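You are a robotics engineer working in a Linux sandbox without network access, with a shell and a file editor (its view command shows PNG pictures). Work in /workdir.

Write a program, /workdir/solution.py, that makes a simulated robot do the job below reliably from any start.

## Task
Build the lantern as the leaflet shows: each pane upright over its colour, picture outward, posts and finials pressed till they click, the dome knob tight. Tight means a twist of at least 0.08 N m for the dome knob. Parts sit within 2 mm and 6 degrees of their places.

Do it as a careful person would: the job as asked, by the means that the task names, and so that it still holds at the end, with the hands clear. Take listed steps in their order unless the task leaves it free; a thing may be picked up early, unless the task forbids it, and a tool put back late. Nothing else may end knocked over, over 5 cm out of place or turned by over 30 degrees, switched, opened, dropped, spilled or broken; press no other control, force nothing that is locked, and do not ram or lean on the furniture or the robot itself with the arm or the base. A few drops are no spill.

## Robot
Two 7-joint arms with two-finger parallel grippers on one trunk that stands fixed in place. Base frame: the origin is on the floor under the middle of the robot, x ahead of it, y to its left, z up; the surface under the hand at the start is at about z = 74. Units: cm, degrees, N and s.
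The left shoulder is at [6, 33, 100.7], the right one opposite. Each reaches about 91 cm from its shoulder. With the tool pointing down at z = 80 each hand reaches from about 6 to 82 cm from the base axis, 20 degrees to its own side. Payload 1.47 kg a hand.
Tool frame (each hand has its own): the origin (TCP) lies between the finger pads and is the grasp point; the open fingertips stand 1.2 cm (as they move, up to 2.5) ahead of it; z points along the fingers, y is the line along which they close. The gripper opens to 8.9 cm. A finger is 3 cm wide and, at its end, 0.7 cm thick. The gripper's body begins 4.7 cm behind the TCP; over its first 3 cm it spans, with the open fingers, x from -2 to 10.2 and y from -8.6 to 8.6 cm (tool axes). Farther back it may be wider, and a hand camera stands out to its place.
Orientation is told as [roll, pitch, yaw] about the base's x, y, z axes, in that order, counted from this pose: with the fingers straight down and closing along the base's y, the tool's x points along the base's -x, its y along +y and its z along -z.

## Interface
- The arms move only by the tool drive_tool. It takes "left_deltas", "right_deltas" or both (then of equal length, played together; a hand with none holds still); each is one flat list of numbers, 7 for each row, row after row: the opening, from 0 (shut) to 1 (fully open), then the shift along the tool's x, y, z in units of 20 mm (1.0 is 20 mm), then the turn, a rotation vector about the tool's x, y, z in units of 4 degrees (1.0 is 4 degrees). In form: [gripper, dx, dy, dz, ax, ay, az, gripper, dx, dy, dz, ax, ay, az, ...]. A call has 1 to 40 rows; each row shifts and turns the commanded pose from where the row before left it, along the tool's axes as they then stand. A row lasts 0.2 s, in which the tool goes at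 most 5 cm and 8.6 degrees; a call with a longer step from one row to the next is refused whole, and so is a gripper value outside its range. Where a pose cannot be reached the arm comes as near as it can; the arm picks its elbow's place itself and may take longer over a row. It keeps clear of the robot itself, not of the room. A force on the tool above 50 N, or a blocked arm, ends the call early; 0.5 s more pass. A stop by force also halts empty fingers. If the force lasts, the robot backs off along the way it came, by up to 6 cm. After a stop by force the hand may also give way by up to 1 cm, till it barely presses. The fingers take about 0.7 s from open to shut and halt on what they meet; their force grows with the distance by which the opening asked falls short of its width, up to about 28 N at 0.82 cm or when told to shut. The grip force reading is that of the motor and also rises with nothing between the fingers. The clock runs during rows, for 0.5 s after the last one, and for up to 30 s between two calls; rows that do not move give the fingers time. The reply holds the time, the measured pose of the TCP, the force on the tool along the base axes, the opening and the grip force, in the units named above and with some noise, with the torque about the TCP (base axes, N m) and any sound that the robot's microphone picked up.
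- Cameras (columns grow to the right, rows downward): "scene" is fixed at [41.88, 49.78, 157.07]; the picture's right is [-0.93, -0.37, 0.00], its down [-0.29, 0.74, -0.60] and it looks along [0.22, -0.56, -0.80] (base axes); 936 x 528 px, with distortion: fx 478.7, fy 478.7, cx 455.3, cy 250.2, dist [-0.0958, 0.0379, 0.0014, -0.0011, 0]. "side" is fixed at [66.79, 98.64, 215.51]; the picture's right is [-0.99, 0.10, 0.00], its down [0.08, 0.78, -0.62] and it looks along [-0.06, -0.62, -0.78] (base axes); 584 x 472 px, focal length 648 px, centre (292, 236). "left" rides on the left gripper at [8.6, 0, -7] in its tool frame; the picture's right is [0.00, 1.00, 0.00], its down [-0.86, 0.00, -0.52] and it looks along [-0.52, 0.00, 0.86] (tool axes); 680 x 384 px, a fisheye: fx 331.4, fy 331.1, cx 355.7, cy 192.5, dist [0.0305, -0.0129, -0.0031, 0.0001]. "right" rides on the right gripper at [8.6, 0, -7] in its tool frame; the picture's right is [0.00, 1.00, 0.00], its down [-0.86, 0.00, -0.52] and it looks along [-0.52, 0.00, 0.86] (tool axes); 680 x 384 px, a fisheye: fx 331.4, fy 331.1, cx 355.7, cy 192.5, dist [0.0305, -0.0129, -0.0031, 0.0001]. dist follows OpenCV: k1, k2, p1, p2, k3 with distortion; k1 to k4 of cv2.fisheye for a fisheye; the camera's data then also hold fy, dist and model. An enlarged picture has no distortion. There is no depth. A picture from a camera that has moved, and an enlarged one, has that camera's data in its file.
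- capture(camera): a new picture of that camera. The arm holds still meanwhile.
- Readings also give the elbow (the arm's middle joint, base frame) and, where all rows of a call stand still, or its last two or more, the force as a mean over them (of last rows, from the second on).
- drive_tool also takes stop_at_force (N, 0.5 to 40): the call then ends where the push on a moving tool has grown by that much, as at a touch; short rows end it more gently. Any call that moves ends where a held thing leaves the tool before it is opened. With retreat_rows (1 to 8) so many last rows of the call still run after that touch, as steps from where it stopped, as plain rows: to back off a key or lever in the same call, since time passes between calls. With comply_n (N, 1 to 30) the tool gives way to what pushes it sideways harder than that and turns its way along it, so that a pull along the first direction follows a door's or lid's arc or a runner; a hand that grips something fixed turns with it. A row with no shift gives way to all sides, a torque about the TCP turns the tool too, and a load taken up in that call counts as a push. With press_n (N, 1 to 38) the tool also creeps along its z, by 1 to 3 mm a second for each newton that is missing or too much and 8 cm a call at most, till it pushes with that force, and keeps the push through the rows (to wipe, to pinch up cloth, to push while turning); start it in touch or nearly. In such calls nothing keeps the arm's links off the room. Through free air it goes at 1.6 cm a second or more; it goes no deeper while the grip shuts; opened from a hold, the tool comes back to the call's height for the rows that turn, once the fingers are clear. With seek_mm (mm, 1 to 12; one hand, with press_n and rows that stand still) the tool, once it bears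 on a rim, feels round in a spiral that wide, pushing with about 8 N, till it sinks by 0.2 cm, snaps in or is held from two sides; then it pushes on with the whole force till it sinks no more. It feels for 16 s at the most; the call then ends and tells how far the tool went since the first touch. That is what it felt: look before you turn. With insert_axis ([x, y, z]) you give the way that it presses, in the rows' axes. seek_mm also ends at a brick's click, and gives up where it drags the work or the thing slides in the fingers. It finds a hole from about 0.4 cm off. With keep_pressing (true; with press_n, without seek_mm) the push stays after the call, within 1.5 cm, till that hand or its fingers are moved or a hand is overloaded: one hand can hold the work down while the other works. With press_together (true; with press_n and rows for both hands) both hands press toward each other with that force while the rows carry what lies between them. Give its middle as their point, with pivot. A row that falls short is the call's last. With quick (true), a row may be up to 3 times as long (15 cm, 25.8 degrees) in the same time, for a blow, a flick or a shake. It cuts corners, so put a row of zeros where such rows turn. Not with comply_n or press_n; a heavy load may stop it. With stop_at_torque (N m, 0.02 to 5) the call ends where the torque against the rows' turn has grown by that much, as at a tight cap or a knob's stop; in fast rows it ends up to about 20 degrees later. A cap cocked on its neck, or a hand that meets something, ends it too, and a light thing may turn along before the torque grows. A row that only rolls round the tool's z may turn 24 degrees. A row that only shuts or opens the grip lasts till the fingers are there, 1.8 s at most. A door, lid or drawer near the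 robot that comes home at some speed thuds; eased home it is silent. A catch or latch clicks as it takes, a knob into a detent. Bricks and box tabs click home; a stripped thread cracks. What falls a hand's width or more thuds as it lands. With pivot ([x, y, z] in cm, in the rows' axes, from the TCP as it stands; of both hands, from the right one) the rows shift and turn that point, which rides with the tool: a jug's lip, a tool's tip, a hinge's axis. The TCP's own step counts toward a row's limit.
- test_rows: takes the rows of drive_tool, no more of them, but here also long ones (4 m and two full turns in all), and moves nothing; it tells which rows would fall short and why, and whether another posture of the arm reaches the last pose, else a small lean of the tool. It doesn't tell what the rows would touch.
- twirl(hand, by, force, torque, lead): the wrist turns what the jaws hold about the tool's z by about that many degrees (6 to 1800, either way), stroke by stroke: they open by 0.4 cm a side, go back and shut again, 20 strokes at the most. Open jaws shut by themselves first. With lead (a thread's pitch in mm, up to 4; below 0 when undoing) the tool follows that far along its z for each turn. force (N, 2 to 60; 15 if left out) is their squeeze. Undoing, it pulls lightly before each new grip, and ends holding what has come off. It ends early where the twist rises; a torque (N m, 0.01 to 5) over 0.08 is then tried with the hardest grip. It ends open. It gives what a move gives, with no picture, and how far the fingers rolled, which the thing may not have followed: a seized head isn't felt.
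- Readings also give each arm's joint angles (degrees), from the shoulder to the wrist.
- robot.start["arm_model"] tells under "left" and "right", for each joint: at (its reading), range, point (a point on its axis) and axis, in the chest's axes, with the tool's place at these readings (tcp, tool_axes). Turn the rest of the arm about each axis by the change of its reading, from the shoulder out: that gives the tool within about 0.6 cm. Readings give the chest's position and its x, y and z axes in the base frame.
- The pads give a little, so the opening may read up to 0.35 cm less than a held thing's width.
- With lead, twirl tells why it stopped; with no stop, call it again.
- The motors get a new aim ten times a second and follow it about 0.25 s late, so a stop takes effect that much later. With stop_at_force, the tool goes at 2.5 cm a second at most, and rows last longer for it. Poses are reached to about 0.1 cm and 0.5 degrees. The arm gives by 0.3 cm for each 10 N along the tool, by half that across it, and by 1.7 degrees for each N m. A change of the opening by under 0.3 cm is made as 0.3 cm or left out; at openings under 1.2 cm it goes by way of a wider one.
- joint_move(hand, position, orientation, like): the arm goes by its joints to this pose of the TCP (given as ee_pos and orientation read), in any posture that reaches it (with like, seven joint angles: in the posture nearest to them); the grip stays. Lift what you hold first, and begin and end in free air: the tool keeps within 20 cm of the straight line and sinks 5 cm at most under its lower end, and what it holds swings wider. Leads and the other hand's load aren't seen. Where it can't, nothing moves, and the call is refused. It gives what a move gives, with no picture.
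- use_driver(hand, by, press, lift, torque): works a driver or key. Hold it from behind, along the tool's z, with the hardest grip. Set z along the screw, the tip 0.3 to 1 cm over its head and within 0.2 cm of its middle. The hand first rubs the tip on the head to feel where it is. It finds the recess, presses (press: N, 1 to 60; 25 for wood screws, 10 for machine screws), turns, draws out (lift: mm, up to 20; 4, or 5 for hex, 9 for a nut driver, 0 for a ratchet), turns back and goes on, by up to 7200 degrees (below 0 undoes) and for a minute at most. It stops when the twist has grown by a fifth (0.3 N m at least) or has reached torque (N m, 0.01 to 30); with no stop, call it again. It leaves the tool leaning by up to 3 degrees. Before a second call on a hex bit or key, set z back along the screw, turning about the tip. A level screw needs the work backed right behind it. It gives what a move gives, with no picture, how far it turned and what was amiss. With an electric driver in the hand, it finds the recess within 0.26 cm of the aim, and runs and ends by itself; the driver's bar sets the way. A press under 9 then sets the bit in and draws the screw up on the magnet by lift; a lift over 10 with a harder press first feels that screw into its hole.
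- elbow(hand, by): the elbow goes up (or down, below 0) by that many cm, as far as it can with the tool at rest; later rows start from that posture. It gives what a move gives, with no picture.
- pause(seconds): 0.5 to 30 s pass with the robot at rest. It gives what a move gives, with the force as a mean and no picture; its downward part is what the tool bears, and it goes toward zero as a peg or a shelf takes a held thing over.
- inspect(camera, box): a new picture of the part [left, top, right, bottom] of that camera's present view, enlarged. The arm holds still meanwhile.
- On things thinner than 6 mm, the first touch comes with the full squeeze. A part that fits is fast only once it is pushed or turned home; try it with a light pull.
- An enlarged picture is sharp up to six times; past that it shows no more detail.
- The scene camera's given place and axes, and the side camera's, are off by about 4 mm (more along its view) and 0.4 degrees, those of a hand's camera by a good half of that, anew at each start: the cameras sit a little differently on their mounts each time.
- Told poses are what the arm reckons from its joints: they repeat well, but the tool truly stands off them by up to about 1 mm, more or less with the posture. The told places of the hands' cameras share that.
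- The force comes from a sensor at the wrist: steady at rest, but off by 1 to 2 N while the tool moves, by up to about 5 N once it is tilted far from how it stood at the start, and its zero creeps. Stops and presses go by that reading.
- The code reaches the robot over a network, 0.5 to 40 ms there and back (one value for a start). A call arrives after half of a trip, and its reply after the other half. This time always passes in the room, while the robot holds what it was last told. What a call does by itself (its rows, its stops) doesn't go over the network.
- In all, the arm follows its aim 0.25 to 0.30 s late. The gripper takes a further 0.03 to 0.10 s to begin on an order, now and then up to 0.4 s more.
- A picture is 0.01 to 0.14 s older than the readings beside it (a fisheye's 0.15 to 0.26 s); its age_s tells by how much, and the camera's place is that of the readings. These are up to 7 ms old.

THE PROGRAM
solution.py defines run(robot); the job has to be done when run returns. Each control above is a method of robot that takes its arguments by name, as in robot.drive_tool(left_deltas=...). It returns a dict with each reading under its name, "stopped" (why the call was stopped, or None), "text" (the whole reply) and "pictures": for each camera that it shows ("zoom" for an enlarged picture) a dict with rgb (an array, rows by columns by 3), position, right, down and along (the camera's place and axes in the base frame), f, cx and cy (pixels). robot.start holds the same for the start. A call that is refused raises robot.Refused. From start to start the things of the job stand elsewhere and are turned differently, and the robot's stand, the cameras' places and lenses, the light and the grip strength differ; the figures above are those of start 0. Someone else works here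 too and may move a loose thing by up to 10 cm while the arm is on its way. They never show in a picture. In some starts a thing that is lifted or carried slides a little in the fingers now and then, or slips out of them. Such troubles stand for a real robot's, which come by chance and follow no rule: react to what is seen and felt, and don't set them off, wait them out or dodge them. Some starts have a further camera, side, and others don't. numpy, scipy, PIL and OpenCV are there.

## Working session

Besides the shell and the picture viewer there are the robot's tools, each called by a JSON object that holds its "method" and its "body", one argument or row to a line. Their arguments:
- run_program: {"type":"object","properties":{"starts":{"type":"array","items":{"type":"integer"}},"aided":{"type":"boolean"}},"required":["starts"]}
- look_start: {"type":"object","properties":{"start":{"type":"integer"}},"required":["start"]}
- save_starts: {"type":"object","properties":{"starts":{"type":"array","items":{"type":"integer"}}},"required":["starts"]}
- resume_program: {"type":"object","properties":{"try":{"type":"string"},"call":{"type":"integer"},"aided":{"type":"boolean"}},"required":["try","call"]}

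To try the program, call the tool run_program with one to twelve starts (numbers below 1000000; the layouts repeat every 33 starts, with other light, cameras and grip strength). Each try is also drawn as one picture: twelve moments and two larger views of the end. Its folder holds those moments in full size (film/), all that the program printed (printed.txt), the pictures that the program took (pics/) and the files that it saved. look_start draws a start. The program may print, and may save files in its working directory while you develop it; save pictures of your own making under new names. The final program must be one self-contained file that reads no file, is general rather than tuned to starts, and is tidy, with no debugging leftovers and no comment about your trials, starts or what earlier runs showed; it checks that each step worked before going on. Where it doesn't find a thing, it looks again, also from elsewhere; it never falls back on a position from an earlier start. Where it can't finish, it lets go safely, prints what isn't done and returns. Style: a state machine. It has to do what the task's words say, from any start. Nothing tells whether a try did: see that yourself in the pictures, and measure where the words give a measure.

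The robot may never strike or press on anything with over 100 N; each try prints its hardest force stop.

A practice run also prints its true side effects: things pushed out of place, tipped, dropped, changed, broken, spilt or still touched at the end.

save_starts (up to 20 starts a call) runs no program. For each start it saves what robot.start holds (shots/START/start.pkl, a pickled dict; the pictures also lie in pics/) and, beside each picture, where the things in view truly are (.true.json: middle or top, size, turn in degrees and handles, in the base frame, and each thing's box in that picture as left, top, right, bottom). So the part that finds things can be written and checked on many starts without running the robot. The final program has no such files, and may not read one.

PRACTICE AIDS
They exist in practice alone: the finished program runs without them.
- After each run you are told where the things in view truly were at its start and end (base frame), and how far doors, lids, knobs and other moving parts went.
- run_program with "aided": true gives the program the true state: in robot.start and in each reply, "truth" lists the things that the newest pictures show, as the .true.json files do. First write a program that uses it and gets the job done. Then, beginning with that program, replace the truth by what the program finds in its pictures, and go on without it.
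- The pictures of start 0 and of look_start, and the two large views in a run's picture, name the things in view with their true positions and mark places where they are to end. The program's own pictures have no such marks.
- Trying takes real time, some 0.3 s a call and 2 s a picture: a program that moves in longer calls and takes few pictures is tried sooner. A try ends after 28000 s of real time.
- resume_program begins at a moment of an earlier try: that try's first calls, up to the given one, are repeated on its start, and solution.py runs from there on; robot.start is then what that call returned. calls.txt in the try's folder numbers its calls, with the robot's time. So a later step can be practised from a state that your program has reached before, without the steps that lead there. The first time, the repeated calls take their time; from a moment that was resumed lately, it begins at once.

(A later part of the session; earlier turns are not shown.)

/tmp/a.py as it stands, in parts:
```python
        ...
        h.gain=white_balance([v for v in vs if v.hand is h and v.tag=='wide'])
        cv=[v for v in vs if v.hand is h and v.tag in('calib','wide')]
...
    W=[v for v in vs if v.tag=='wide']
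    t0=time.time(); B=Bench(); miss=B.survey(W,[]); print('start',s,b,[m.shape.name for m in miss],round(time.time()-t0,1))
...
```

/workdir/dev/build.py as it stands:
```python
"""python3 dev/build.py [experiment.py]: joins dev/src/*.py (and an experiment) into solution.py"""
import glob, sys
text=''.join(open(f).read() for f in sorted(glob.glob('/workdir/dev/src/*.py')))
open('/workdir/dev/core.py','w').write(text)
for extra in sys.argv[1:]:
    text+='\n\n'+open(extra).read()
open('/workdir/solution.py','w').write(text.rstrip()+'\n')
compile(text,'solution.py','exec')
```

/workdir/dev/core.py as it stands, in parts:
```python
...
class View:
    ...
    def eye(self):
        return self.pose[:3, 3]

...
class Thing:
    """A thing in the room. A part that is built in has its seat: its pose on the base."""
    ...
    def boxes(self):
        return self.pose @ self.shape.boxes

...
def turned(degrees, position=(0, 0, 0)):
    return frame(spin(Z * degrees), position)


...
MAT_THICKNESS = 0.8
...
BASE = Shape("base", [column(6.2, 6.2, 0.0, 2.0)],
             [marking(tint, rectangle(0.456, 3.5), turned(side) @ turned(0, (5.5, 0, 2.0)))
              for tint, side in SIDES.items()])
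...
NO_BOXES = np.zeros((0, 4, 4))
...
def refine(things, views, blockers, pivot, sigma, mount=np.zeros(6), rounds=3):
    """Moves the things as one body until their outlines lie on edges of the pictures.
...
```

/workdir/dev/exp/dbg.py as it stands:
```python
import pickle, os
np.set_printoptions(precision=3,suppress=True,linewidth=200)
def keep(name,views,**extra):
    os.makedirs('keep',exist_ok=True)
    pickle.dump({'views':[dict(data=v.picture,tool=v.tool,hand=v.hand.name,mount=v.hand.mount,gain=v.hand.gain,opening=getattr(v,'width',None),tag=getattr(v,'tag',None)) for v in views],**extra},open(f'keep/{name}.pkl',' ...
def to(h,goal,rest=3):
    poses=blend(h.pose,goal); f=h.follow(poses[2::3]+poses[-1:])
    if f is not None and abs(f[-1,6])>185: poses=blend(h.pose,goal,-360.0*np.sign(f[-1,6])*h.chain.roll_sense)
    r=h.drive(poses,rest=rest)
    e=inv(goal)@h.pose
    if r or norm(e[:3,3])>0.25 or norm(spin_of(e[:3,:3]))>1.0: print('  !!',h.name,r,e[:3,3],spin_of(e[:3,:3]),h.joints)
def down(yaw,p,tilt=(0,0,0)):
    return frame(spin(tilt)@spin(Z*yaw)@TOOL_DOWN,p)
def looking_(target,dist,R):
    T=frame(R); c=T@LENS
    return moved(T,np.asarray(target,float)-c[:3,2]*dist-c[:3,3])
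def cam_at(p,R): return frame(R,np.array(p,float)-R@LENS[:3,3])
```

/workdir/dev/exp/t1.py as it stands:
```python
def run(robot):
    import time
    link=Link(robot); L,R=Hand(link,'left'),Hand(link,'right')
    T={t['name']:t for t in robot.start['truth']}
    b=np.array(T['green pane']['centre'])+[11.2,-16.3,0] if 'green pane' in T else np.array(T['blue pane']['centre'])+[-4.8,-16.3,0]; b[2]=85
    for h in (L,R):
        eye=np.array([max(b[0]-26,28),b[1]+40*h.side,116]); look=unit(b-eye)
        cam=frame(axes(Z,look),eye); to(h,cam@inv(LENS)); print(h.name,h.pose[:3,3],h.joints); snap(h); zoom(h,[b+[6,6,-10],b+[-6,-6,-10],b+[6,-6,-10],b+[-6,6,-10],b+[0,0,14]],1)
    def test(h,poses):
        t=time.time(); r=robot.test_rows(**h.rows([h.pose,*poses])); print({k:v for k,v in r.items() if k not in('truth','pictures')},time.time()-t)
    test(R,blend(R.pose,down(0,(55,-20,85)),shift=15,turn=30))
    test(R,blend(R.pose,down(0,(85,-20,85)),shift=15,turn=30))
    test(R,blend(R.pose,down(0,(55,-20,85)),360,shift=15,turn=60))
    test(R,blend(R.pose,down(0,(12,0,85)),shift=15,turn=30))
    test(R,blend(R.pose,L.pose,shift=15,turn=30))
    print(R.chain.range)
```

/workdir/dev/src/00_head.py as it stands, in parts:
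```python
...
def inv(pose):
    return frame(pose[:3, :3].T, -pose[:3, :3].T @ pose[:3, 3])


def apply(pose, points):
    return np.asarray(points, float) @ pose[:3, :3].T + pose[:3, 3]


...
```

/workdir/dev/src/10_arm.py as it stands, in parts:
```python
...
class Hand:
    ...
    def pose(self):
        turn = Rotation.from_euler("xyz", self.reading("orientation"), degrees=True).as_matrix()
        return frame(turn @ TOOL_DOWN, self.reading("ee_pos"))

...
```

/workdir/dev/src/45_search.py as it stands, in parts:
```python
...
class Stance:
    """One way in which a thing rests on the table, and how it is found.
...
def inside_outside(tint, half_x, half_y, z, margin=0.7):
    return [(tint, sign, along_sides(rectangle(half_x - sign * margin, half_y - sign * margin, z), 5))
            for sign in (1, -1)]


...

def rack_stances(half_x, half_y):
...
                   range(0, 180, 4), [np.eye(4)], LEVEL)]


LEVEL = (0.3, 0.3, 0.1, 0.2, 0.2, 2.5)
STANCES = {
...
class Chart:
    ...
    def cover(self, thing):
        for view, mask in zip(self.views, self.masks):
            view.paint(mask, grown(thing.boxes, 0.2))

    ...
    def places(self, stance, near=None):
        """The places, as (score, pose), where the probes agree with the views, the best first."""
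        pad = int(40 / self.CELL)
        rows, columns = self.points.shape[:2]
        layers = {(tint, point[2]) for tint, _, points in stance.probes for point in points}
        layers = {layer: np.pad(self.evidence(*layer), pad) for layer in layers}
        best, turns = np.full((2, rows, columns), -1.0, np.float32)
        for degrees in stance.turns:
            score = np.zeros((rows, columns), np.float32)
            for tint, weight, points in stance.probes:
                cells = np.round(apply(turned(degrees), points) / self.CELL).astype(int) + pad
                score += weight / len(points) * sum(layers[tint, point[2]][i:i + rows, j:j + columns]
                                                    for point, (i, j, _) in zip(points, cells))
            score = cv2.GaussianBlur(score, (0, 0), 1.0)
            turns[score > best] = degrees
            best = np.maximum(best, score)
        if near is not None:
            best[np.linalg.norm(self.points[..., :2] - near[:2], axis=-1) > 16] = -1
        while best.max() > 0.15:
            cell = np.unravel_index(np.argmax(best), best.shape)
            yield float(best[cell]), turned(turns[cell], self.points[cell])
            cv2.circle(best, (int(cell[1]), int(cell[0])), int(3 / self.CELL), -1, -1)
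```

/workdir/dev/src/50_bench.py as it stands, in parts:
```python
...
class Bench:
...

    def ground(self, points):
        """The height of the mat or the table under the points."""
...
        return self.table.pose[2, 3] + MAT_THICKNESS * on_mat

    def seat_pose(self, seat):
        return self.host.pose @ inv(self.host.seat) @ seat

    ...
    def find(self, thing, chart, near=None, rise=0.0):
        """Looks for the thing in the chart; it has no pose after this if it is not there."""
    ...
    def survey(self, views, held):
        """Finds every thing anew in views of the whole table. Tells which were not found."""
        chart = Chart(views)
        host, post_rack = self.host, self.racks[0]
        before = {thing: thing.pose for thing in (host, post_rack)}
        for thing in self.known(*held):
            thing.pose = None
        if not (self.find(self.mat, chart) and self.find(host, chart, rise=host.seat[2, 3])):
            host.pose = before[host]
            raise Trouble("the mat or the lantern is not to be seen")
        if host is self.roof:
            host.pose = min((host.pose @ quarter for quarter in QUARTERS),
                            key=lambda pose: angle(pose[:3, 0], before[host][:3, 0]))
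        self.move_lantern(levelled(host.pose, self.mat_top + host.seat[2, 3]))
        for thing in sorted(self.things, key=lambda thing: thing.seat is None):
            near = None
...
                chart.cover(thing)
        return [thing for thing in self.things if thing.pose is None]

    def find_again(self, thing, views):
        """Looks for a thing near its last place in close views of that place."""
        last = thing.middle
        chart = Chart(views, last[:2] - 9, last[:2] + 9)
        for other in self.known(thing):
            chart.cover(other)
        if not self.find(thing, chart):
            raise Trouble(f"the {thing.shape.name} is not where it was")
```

View /workdir/view/a.png

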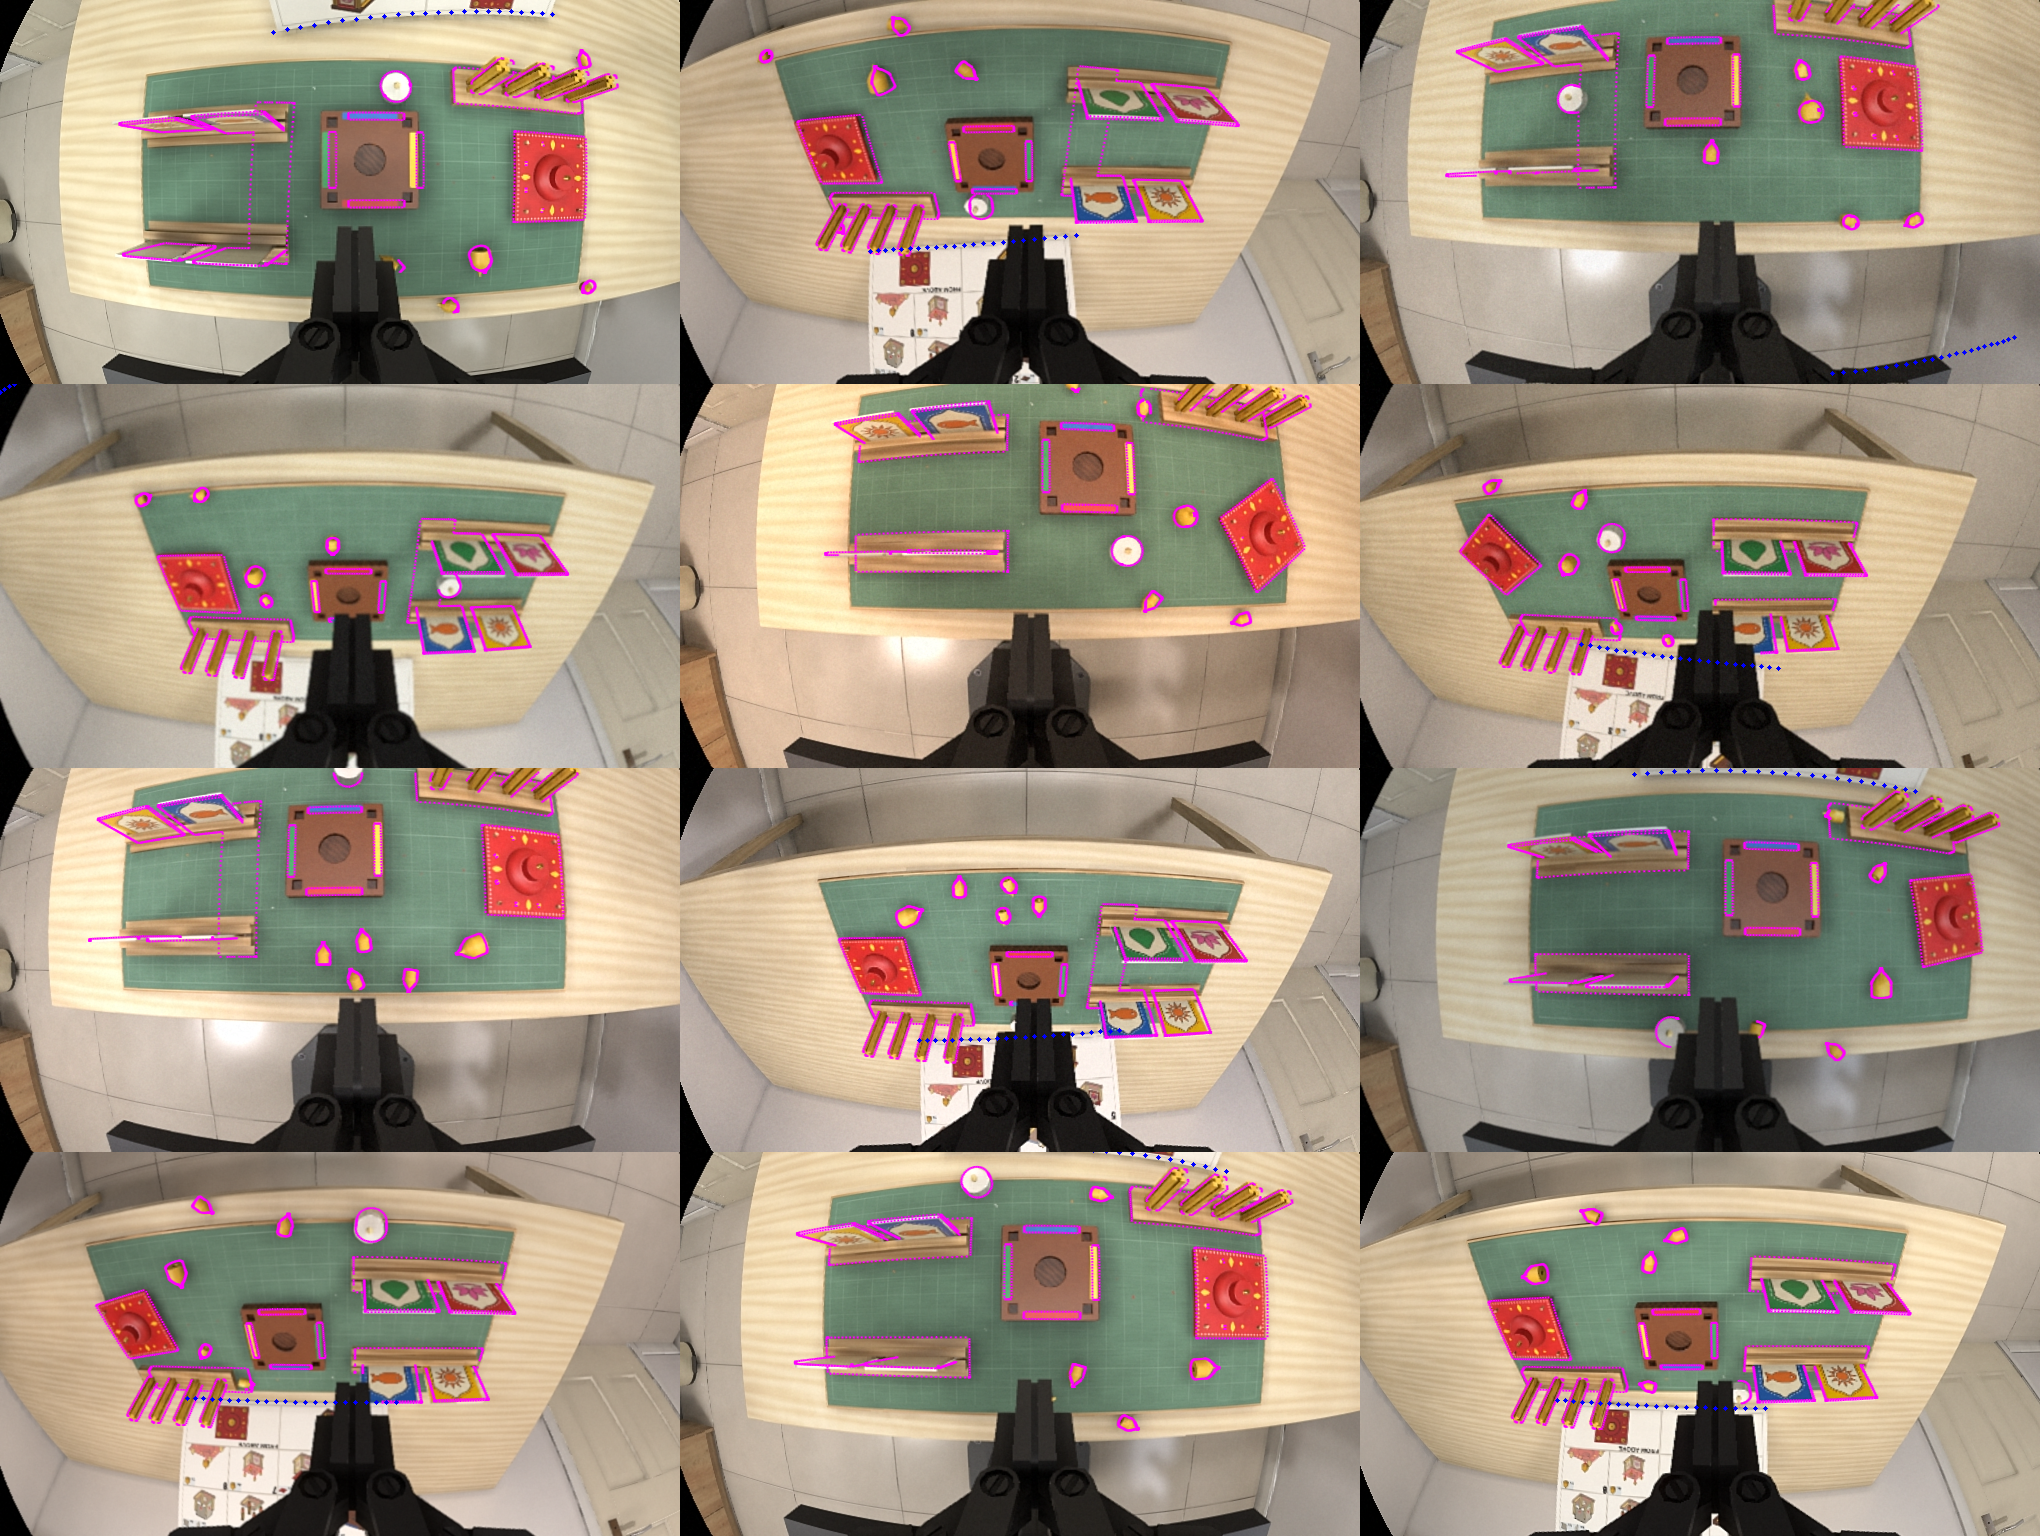

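```bash
cd /workdir; python3 - <<'E'
p='dev/src/45_search.py'; s=open(p).read()
a=s.index('def rack_stances'); b=s.index('LEVEL =')
s=s[:a]+'''def rack_stances(half_x, half_y):
    """On the mat."""
    (_, _, inside), (_, _, outside) = inside_outside("wood", half_x, half_y, 1.0)
    return [Stance([("wood", 0.5, inside), ("mat", -1.5, inside), ("mat", 1, outside)],
                   range(0, 180, 4), [np.eye(4)], LEVEL)]


'''+s[b:]
s=s.replace('''axis=-1) > 13] = -1''','''axis=-1) > 16] = -1''')
open(p,'w').write(s)
p='dev/src/50_bench.py'; s=open(p).read()
a=s.index('    def ground('); b=s.index('    def seat_pose')
s=s[:a]+'''    def ground(self, points):
        """The height of the mat or the table under the points."""
        on_mat = (np.abs(apply(np.linalg.inv(self.mat.boxes[0]), points)[..., :2]) < 1).all(-1)
        return self.table.pose[2, 3] + MAT_THICKNESS * on_mat

'''+s[b:]
a=s.index('        for thing in sorted(self.things, key'); b=s.index('    def find_again')
s=s[:a]+'''        for thing in sorted(self.things, key=lambda thing: thing.seat is None):
            near = None
            if thing is self.leaflet:
                near = self.mat.middle + 25 * X
            elif thing is post_rack:
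                poses = [before[post_rack], *(post.pose for post in self.posts)]
                near = next((pose[:3, 3] for pose in poses if pose is not None), None)
            if thing.pose is not None or self.find(thing, chart, near):
                chart.cover(thing)
        return [thing for thing in self.things if thing.pose is None]

'''+s[b:]
open(p,'w').write(s)
E
python3 dev/build.py dev/exp/dbg.py dev/exp/t1.py
python3 - <<'E'
s=open('/tmp/a.py').read()
s=s.replace("    W=[v for v in vs if v.tag=='wide']","""        cv=[v for v in vs if v.hand is h and v.tag in('calib','wide')]
        base=Thing(BASE,turned(0,(b[0],b[1],74.8))); q=refine([base],cv,NO_BOXES,base.pose,[.3,.3,.2,.3,.3,1.5],[.2,.2,.3,.4,.4,.4])
    W=[v for v in vs if v.tag=='wide']""")
open('/tmp/a.py','w').write(s)
E
python3 /tmp/a.py 103 118 122 125 130 131
```

```text
start 103 [54.  -4.  76.8] [] 11.3
mat [-2.5, 0.0, 74.4] 0 0 | base [0.0, 0.0, 75.8] 0 0 | roof [-2.0, -26.1, 76.3] 1 0 | post [10.1, -29.4, 81.2] 0 2 | post [10.1, -13.6, 81.3] 0 89 | post [10.1, -24.1, 81.2] 0 1 | post [10.1, -18.9, 81.3] 0 -2 | leafle [32.3, -6.8, 87.7] 0 8 | green  [-11.2, 16.3, 80.4] 2 180 | blue p [4.9, 16.3, 80.1] 4 -180 | red pa [-11.4, 26.7, 79.9] 3 179 | yellow [4.8, 26.7, 80.2] 3 -180 | post r [10.2, -21.6, 75.5] 0 -180 | pane r [-10.9, 21.6, 75.3] 0 0 | pane r [5.1, 21.6, 75.4] 0 0 | tea li [9.5, -3.4, 75.9] 6 0 | dome k [-13.1, -15.1, 76.4] 89 -179 | finial [-13.5, -2.6, 75.9] 93 48 | finial [17.2, -34.6, 74.6] 76 -163 | finial [-20.4, -11.5, 75.1] 89 70 | finial [-19.6, -35.5, 75.1] 3 0 | 
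start 118 [64.   1.  76.8] [] 11.3
mat [-2.4, 0.0, 74.4] 0 0 | base [0.0, -0.0, 75.8] 0 0 | roof [-2.0, -26.1, 76.3] 1 0 | post [10.0, -24.0, 81.3] 0 2 | post [10.1, -13.7, 81.3] 1 1 | post [10.0, -18.9, 81.3] 0 1 | post [10.1, -29.3, 81.1] 0 85 | leafle [31.7, -7.1, 87.7] 0 -2 | green  [-11.2, 16.4, 79.8] 2 -180 | blue p [4.5, 16.3, 80.0] 2 180 | red pa [-11.3, 26.7, 80.0] 0 180 | yellow [4.6, 26.6, 79.7] 1 179 | post r [10.1, -21.5, 75.6] 0 1 | pane r [-10.9, 21.5, 75.4] 0 0 | pane r [5.0, 21.5, 75.4] 0 0 | tea li [-1.6, 16.7, 75.9] 3 0 | dome k [-3.8, -15.3, 76.3] 89 8 | finial [-9.5, -2.3, 75.8] 95 -1 | finial [1.9, -14.4, 75.9] 96 9 | finial [-18.3, -20.9, 75.8] 90 -88 | finial [-18.4, -31.7, 75.7] 98 -75 | 
start 122 [64.  -9.  76.8] [] 11.3
mat [-2.5, -0.0, 74.4] 0 0 | base [-0.0, -0.0, 75.8] 0 0 | roof [-7.8, -27.6, 76.1] 1 33 | post [10.0, -29.3, 81.1] 0 5 | post [10.1, -19.1, 81.0] 1 16 | post [9.9, -13.8, 81.3] 1 -4 | post [10.0, -24.1, 81.2] 0 3 | leafle [31.2, 0.1, 87.7] 0 -10 | green  [-11.2, 16.2, 80.1] 0 179 | blue p [4.4, 16.2, 80.0] 2 180 | red pa [-11.3, 26.6, 79.9] 1 180 | yellow [4.9, 26.6, 80.3] 4 -179 | post r [10.1, -21.5, 75.5] 0 -180 | pane r [-10.9, 21.5, 75.3] 0 0 | pane r [5.1, 21.5, 75.2] 0 0 | tea li [-10.9, -4.9, 75.9] 1 0 | dome k [-6.0, -13.5, 76.1] 3 0 | finial [-17.5, -8.5, 75.8] 89 140 | finial [9.2, -8.3, 75.9] 92 170 | finial [-20.7, -24.3, 74.9] 111 108 | finial [12.8, 1.7, 75.8] 87 -160 | 
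start 125 [64.   1.  76.8] [] 11.4
mat [-2.5, 0.0, 74.4] 0 0 | base [-0.0, -0.0, 75.8] 0 0 | roof [-2.1, -26.2, 76.4] 1 0 | post [10.1, -29.3, 81.2] 1 1 | post [10.1, -24.1, 81.3] 1 -4 | post [10.1, -18.9, 81.3] 1 -2 | post [10.0, -13.7, 81.3] 0 0 | leafle [30.1, -0.4, 87.7] 0 6 | green  [-11.3, 16.3, 80.3] 0 179 | blue p [4.5, 16.3, 80.1] 3 178 | red pa [-11.3, 26.7, 80.0] 0 -179 | yellow [4.5, 26.6, 79.9] 1 179 | post r [10.0, -21.6, 75.6] 0 0 | pane r [-11.0, 21.5, 75.5] 0 0 | pane r [5.1, 21.5, 75.3] 0 0 | tea li [11.9, -1.7, 75.8] 5 0 | dome k [-12.5, -18.2, 76.5] 92 113 | finial [-17.0, -2.7, 75.9] 94 19 | finial [-12.1, -3.8, 75.9] 94 5 | finial [-16.5, -9.8, 75.9] 87 173 | finial [-13.8, 1.4, 75.9] 90 0 | 
start 130 [59.  -9.  76.8] [] 11.4
mat [-2.5, -0.0, 74.4] 0 0 | base [-0.0, 0.0, 75.8] 0 0 | roof [-2.8, -27.6, 76.1] 1 10 | post [10.0, -29.3, 81.1] 0 0 | post [10.1, -24.1, 81.2] 0 0 | post [10.1, -18.9, 81.1] 0 4 | post [9.8, -13.7, 81.3] 1 -3 | leafle [28.2, -4.5, 87.7] 0 0 | green  [-11.3, 16.2, 80.1] 0 -179 | blue p [4.3, 16.3, 80.1] 2 179 | red pa [-11.9, 26.6, 80.3] 6 -179 | yellow [4.8, 26.6, 80.1] 4 -180 | post r [10.2, -21.5, 75.5] 0 -179 | pane r [-11.0, 21.5, 75.3] 0 0 | pane r [5.0, 21.5, 75.4] 0 0 | tea li [-18.3, 12.9, 75.9] 5 0 | dome k [-12.7, -15.4, 76.3] 92 3 | finial [10.5, -9.2, 76.0] 93 83 | finial [2.9, -15.2, 75.8] 90 -37 | finial [-18.3, 1.8, 75.9] 92 168 | finial [-22.0, -9.7, 74.9] 94 47 | 
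start 131 [59.  -4.  76.8] [] 11.3
mat [-2.5, 0.0, 74.4] 0 0 | base [0.0, -0.0, 75.8] 0 0 | roof [-2.0, -26.1, 76.3] 1 0 | post [10.1, -29.3, 81.2] 1 2 | post [10.0, -24.1, 81.2] 0 11 | post [9.9, -18.8, 81.3] 0 85 | post [9.9, -13.7, 81.4] 0 89 | leafle [29.9, -4.6, 87.7] 0 -2 | green  [-11.2, 16.3, 80.3] 2 180 | blue p [4.3, 16.3, 80.1] 2 179 | red pa [-11.3, 26.6, 80.1] 1 179 | yellow [4.8, 26.7, 80.2] 4 180 | post r [10.1, -21.5, 75.5] 0 -179 | pane r [-11.0, 21.5, 75.4] 0 0 | pane r [5.0, 21.5, 75.4] 0 0 | tea li [12.7, 10.0, 75.9] 4 0 | dome k [-12.5, -21.0, 76.2] 88 -85 | finial [-12.9, -3.3, 75.9] 93 164 | finial [-20.1, -10.6, 75.0] 97 -119 | finial [11.0, -6.4, 76.1] 97 -99 | finial [-16.9, 0.9, 75.8] 88 -72 | 
```

```bash
cd /workdir && ls dev dev/src dev/exp && cat dev/build.py && cat dev/src/00_head.py dev/src/10_arm.py
```

```text
dev:
build.py
calib2.pkl
core.py
exp
lib0.py
montage.py
off.py
pic.py
src
truth.py

dev/exp:
calib.py
dbg.py
gather.py
geom.py
phys1.py
phys2.py
phys3.py
phys4.py
phys5.py
t1.py

dev/src:
00_head.py
10_arm.py
20_view.py
30_shapes.py
40_fit.py
45_search.py
50_bench.py
"""python3 dev/build.py [experiment.py]: joins dev/src/*.py (and an experiment) into solution.py"""
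import glob, sys
text=''.join(open(f).read() for f in sorted(glob.glob('/workdir/dev/src/*.py')))
open('/workdir/dev/core.py','w').write(text)
for extra in sys.argv[1:]:
    text+='\n\n'+open(extra).read()
open('/workdir/solution.py','w').write(text.rstrip()+'\n')
compile(text,'solution.py','exec')
"""Builds the festival lantern as its leaflet shows.

The job is a state machine (see Builder.run): survey the table, set the tea light, press in the
posts, slide in the panes, put on the roof, press on the finials, screw on the knob, check, park.
Every part is found by fitting a model of it to pictures of the hand cameras, is looked at again
just before it is gripped, is measured in the fingers before it is joined, and is checked after.
Units are cm, degrees and N. A pose is a 4 x 4 matrix in the robot's base frame.
"""
import itertools
from dataclasses import dataclass
from enum import Enum, auto

import cv2
import numpy as np
from scipy.spatial.transform import Rotation

X, Y, Z = np.eye(3)


class Trouble(Exception):
    """A step did not go as planned; the state machine looks again and retries."""


class Slipped(Trouble):
    """The fingers have lost the part that they held."""


# ---------------------------------------------------------------------------------------------
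# Geometry
# ---------------------------------------------------------------------------------------------

def unit(v):
    v = np.asarray(v, float)
    return v / (np.linalg.norm(v, axis=-1, keepdims=True) + 1e-12)


def norm(v):
    return float(np.linalg.norm(v))


def spin(vector):
    """Rotation matrix of a rotation vector in degrees."""
    return cv2.Rodrigues(np.radians(np.asarray(vector, float)))[0]


def spin_of(matrix):
    """Rotation vector, in degrees, of a rotation matrix."""
    return Rotation.from_matrix(matrix).as_rotvec(degrees=True)


def angle(a, b):
    return float(np.degrees(np.arctan2(norm(np.cross(a, b)), np.dot(a, b))))


def arc(a, b):
    """Rotation vector of the shortest turn from direction a to direction b."""
    return unit(np.cross(a, b)) * angle(a, b)


def heading(v):
    return float(np.degrees(np.arctan2(v[1], v[0])))


def level(degrees):
    """The horizontal unit vector with this heading."""
    return np.array([np.cos(np.radians(degrees)), np.sin(np.radians(degrees)), 0.0])


def wrap(degrees, period=360.0):
    return (degrees + period / 2) % period - period / 2


def frame(rotation=np.eye(3), position=(0, 0, 0)):
    pose = np.eye(4)
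    pose[:3, :3], pose[:3, 3] = rotation, position
    return pose


def axes(y, z):
    """Rotation with this z axis and with its y axis as near y as can be."""
    z = unit(z)
    x = unit(np.cross(y, z))
    return np.column_stack([x, np.cross(z, x), z])


def about(axis):
    """Some rotation whose z axis is this one."""
    return axes(Y if abs(unit(axis)[1]) < 0.8 else X, axis)


def inv(pose):
    return frame(pose[:3, :3].T, -pose[:3, :3].T @ pose[:3, 3])


def apply(pose, points):
    return np.asarray(points, float) @ pose[:3, :3].T + pose[:3, 3]


def moved(pose, shift):
    return frame(pose[:3, :3], pose[:3, 3] + shift)


def nudged(pose, change):
    """The pose shifted by change[:3] and turned by change[3:], both in its own axes."""
    return pose @ frame(spin(change[3:]), change[:3])


def flat(v):
    return np.array([v[0], v[1], 0.0])


def gap(a, b):
    """Horizontal distance between two poses."""
    return norm(a[:2, 3] - b[:2, 3])


def ramp(value, off, on):
    return np.clip((value - off) / (on - off), 0, 1)


def box(low, high):
    """A box is the matrix that takes the cube from -1 to 1 onto it; a pose times a box is a box."""
    low, high = np.array(low, float), np.array(high, float)
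    return frame(np.diag(np.abs(high - low) / 2), (low + high) / 2)


def column(half_x, half_y, bottom, top):
    return box((-half_x, -half_y, bottom), (half_x, half_y, top))


def grown(boxes, margin):
    sizes = np.linalg.norm(boxes[:, :3, :3], axis=1, keepdims=True)
    boxes = boxes.copy()
    boxes[:, :3, :3] *= np.maximum(sizes + margin, 0.01) / sizes
    return boxes


def clearance(first, second):
    """The least gap between two sets of boxes, by their separating axes, up to 3 cm."""
    a, b = first[:, :3], second[:, :3]
    between = a[:, None, :, 3] - b[None, :, :, 3]
    spans = np.abs(a[:, None, :, :3]).sum(-1) + np.abs(b[None, :, :, :3]).sum(-1)
    i, j = np.nonzero((np.abs(between) < spans + 3.0).all(-1))
    a, b = a[i, :, :3].swapaxes(1, 2), b[j, :, :3].swapaxes(1, 2)
    crossed = np.cross(a[:, :, None], b[:, None]).reshape(-1, 9, 3)
    directions = unit(np.concatenate([a, b, crossed + 1e-6 * a[:, :1]], 1))
    extents = np.abs(directions @ np.concatenate([a, b], 1).swapaxes(1, 2)).sum(-1)
    gaps = np.abs(directions @ between[i, j][..., None])[..., 0] - extents
    return float(gaps.max(-1).min(initial=3.0))


def hidden(eye, points, boxes, inside=True):
    """Which of the points lie behind one of the boxes, or inside one."""
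    into = np.linalg.inv(boxes)
    start = (into[:, :3, :3] @ eye + into[:, :3, 3])[:, None]
    way = (points - eye) @ into[:, :3, :3].swapaxes(1, 2) + 1e-9
    one, other = (-1 - start) / way, (1 - start) / way
    enter, leave = np.minimum(one, other).max(-1), np.maximum(one, other).min(-1)
    return ((enter < leave) & (enter > 0) & ((enter if inside else leave) < 1)).any(0)


# ---------------------------------------------------------------------------------------------
# The arms
# ---------------------------------------------------------------------------------------------

TOOL_DOWN = np.diag([-1.0, 1.0, -1.0])
FULL_OPENING = 8.9
GIVE = 0.01  # cm that a feeling hand moves aside for each N that pushes it sideways
LENS = frame(np.column_stack([Y, [-0.8558, 0, -0.5173], [-0.5173, 0, 0.8558]]), (8.57, 0, -7.1))


def fingertip(opening):
    """How far ahead of the TCP the fingertips stand."""
    return float(np.sqrt(5.5 ** 2 - (opening / 2 - 0.9) ** 2) - 3.0)


def gripper(opening):
    """The gripper as boxes in the tool frame. The first SEEN_BOXES show in its camera's pictures."""
    tip, half = fingertip(opening), opening / 2
    finger = [(1.5, 0.0, 0.7, -3.9, 0.0), (0.75, 0.7, 1.35, -3.9, -0.8),
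              (1.3, 0.2, 2.6, -5.8, -3.7), (1.3, 2.0, 5.2, -10.5, -5.3)]
    boxes = [box((-x, side * (half + inner), tip + back), (x, side * (half + outer), tip + front))
             for x, inner, outer, back, front in finger for side in (-1, 1)]
    boxes += [column(2.6, 5.2, -8.0, -4.7), column(3.75, 5.2, -19.0, -8.0),
              column(5.0, 5.0, -30.0, -19.0), box((-5.5, -1.6, -12.2), (-3.2, 1.6, -7.8)),
              box((7.3, -2.2, -10.2), (11.1, 2.2, -6.2)), box((3.7, -1.0, -13.0), (8.0, 1.0, -9.0))]
    return np.array(boxes)


SEEN_BOXES = 9


class Chain:
    """Kinematics of one arm, from the model that the robot gives."""

    def __init__(self, model, chest):
        self.at = np.array(model["at"])
        self.range = np.array(model["range"])
        self.points = apply(chest, model["point"])
        self.axes = unit(np.array(model["axis"]) @ chest[:3, :3].T)
        tool = np.array(model["tool_axes"]).T
        self.tool = chest @ frame(axes(tool[:, 1], tool[:, 2]), model["tcp"])
        shoulder, elbow, wrist = self.points[[0, 3, 5]]
        self.shoulder = shoulder
        self.roll_sense = np.sign(self.axes[6] @ self.tool[:3, 2])
        self.length = norm(elbow - shoulder) + norm(wrist - elbow)
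        local = apply(inv(self.tool), wrist)
        self.wrist_back, self.wrist_aside = -local[2], norm(local[:2])

    def forward(self, joints):
        """The tool's pose, and a point and the direction of every joint's axis."""
        pose, points, directions = np.eye(4), [], []
        for point, axis, change in zip(self.points, self.axes, joints - self.at):
            points.append(apply(pose, point))
            directions.append(pose[:3, :3] @ axis)
            rotation = spin(axis * change)
            pose = pose @ frame(rotation, point - rotation @ point)
        return pose @ self.tool, np.array(points), np.array(directions)

    def solve(self, goal, joints):
        """The joint angles next to the given ones that reach the goal, or None."""
        for _ in range(25):
            pose, points, directions = self.forward(joints)
            error = np.r_[(goal[:3, 3] - pose[:3, 3]) / 25,
                          np.radians(spin_of(goal[:3, :3] @ pose[:3, :3].T))]
            if norm(error) < 0.004:
                return joints
            jacobian = np.vstack([np.cross(directions, pose[:3, 3] - points).T / 25, directions.T])
            step = jacobian.T @ np.linalg.solve(jacobian @ jacobian.T + 0.002 * np.eye(6), error)
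            joints = joints + np.degrees(step) / max(1.0, np.abs(step).max() / 0.3)
        return None

    def follow(self, poses, joints):
        """The joint angles at the end of these poses, as far as they can be foreseen, or None."""
        for pose in poses[::-4][::-1]:
            joints = self.solve(pose, joints)
            if joints is None:
                break
        return joints

    def within_reach(self, pose):
        """The pose, drawn toward the shoulder if the arm is too short for it."""
        inward = unit(flat(self.shoulder - pose[:3, 3]))
        for _ in range(8):
            pose = moved(pose, inward * max(0.0, 1.5 - self.slack(pose)))
        return pose

    def slack(self, pose):
        """How many cm the arm has to spare in length with the tool at this pose."""
        back = pose[:3, 3] - self.wrist_back * pose[:3, 2] - self.shoulder
        along = back @ pose[:3, 2]
        across = norm(back - along * pose[:3, 2]) - self.wrist_aside
        return self.length - float(np.hypot(along, across))


def blend(start, goal, extra_roll=0.0, shift=4.0, turn=7.5):
    """Poses from start to goal in even steps: a straight line, the shortest tilt, and a roll."""
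    tilt = arc(start[:3, 2], goal[:3, 2])
    roll = spin_of((spin(tilt) @ start[:3, :3]).T @ goal[:3, :3])[2] + extra_roll
    way = goal[:3, 3] - start[:3, 3]
    count = max(1, int(np.ceil(max(norm(way) / shift, np.hypot(norm(tilt), roll) / turn) - 1e-6)))
    return [frame(spin(tilt * k) @ start[:3, :3] @ spin(Z * roll * k), start[:3, 3] + way * k)
            for k in np.arange(1, count + 1) / count]


class Link:
    """The calls to the robot, with the newest readings and a count of the clicks heard."""

    def __init__(self, robot):
        self.robot = robot
        self.readings = dict(robot.start)
        self.clicks = 0

    def call(self, name, **arguments):
        try:
            reply = getattr(self.robot, name)(**arguments)
        except self.robot.Refused as refusal:
            raise Trouble(f"{name} was refused: {refusal}") from None
        if "t" in reply:
            self.readings = reply
        self.clicks += any(sound in str(reply.get("heard")) for sound in ("snap", "click"))
        return reply


class Hand:
    """One arm with its gripper and camera, and the part that it holds."""

    def __init__(self, link, name):
        self.link, self.name = link, name
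        self.side = 1 if name == "left" else -1
        start = link.readings
        chest = frame(np.array(start["chest axes"]).T, start["chest position"])
        self.chain = Chain(link.robot.start["arm_model"][name], chest)
        self.camera = link.call("capture", camera=name)["pictures"][name]
        self.mount, self.gain = np.eye(4), np.ones(3)
        self.opening = self.width
        self.part, self.hold = None, None
        self.zero = np.zeros(3)
        self.parked = False

    def reading(self, key):
        return self.link.readings[f"{self.name}_{key}"]

    @property
    def pose(self):
        turn = Rotation.from_euler("xyz", self.reading("orientation"), degrees=True).as_matrix()
        return frame(turn @ TOOL_DOWN, self.reading("ee_pos"))

    @property
    def joints(self):
        return np.array(self.reading("joint angles"))

    @property
    def width(self):
        return self.reading("finger_gap")

    @property
    def force(self):
        """The force on the tool since it was last tared."""
        mean = self.link.readings.get(f"{self.name}_mean force", self.reading("force"))
        return np.array(mean) - self.zero

    def tare(self):
        self.zero = self.zero + self.force

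    def rows(self, poses):
        """The argument of drive_tool or test_rows that leads through these poses."""
        values = []
        for before, after in zip(poses, poses[1:]):
            step = inv(before) @ after
            values += [min(self.opening / FULL_OPENING, 1.0), *(step[:3, 3] / 2),
                       *(spin_of(step[:3, :3]) / 4)]
        return {f"{self.name}_deltas": [round(float(value), 6) for value in values]}

    def can_follow(self, poses):
        """Asks the robot whether the arm can go through these poses from where it is."""
        every = 1 + len(poses) // 39
        reply = self.link.call("test_rows", **self.rows([self.pose, *poses[::-every][::-1]]))
        return "fall short" not in reply["text"]

    def drive(self, poses, rest=2, **options):
        """Goes through the poses and rests for some rows. Tells why it stopped early, if it did."""
        poses = [self.pose, *poses]
        poses += poses[-1:] * rest
        for first in range(0, len(poses) - 1, 40):
            reply = self.link.call("drive_tool", **self.rows(poses[first:first + 41]), **options)
            if self.part:
                self.part.pose = self.pose @ self.hold
                if self.width < self.part.shape.width / 2:
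                    part, self.part = self.part, None
                    raise Slipped(f"the {part.shape.name} slipped out of the fingers")
            if reply["stopped"]:
                return reply["stopped"]
        return None

    def shift(self, way, step=2.0, **options):
        return self.drive(blend(self.pose, moved(self.pose, way), shift=step), **options)

    def grip(self, opening):
        self.opening = opening
        self.drive([], rest=4)

    def settle(self, goal, tolerance=0.04):
        """Makes a short move in free air, and corrects what error is left of it."""
        for _ in range(4):
            error = inv(goal) @ self.pose
            if norm(error[:3, 3]) < tolerance and norm(spin_of(error[:3, :3])) < 7 * tolerance:
                return
            self.drive(blend(self.pose, goal, shift=1.0, turn=3.0), rest=3)
        if norm(goal[:3, 3] - self.pose[:3, 3]) > tolerance + 0.2:
            raise Trouble(f"the {self.name} hand falls short of its goal")

    def feel_down(self, depth, limit, step=0.12):
        """Goes down step by step, giving way to the sides, till it is so deep, pushes with the
        limit or hears a click. Tells how much of the depth is left."""
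        floor, clicks = self.pose[2, 3] - depth, self.link.clicks
        for _ in range(60):
            left, push = self.pose[2, 3] - floor, max(self.force[2], 0.0)
            if left < 0.04 or push > limit or self.link.clicks > clicks:
                break
            down = min(step, left + 0.02) + min(0.012 * push, 0.02 * (limit - push))
            if self.shift(GIVE * flat(self.force) - Z * down):
                break
        return self.pose[2, 3] - floor

    def ease(self):
        """Backs off upward till the tool no longer pushes."""
        for _ in range(6):
            if self.force[2] < 1.0:
                return
            self.shift(GIVE * flat(self.force) + Z * (0.04 * self.force[2] + 0.02))
```

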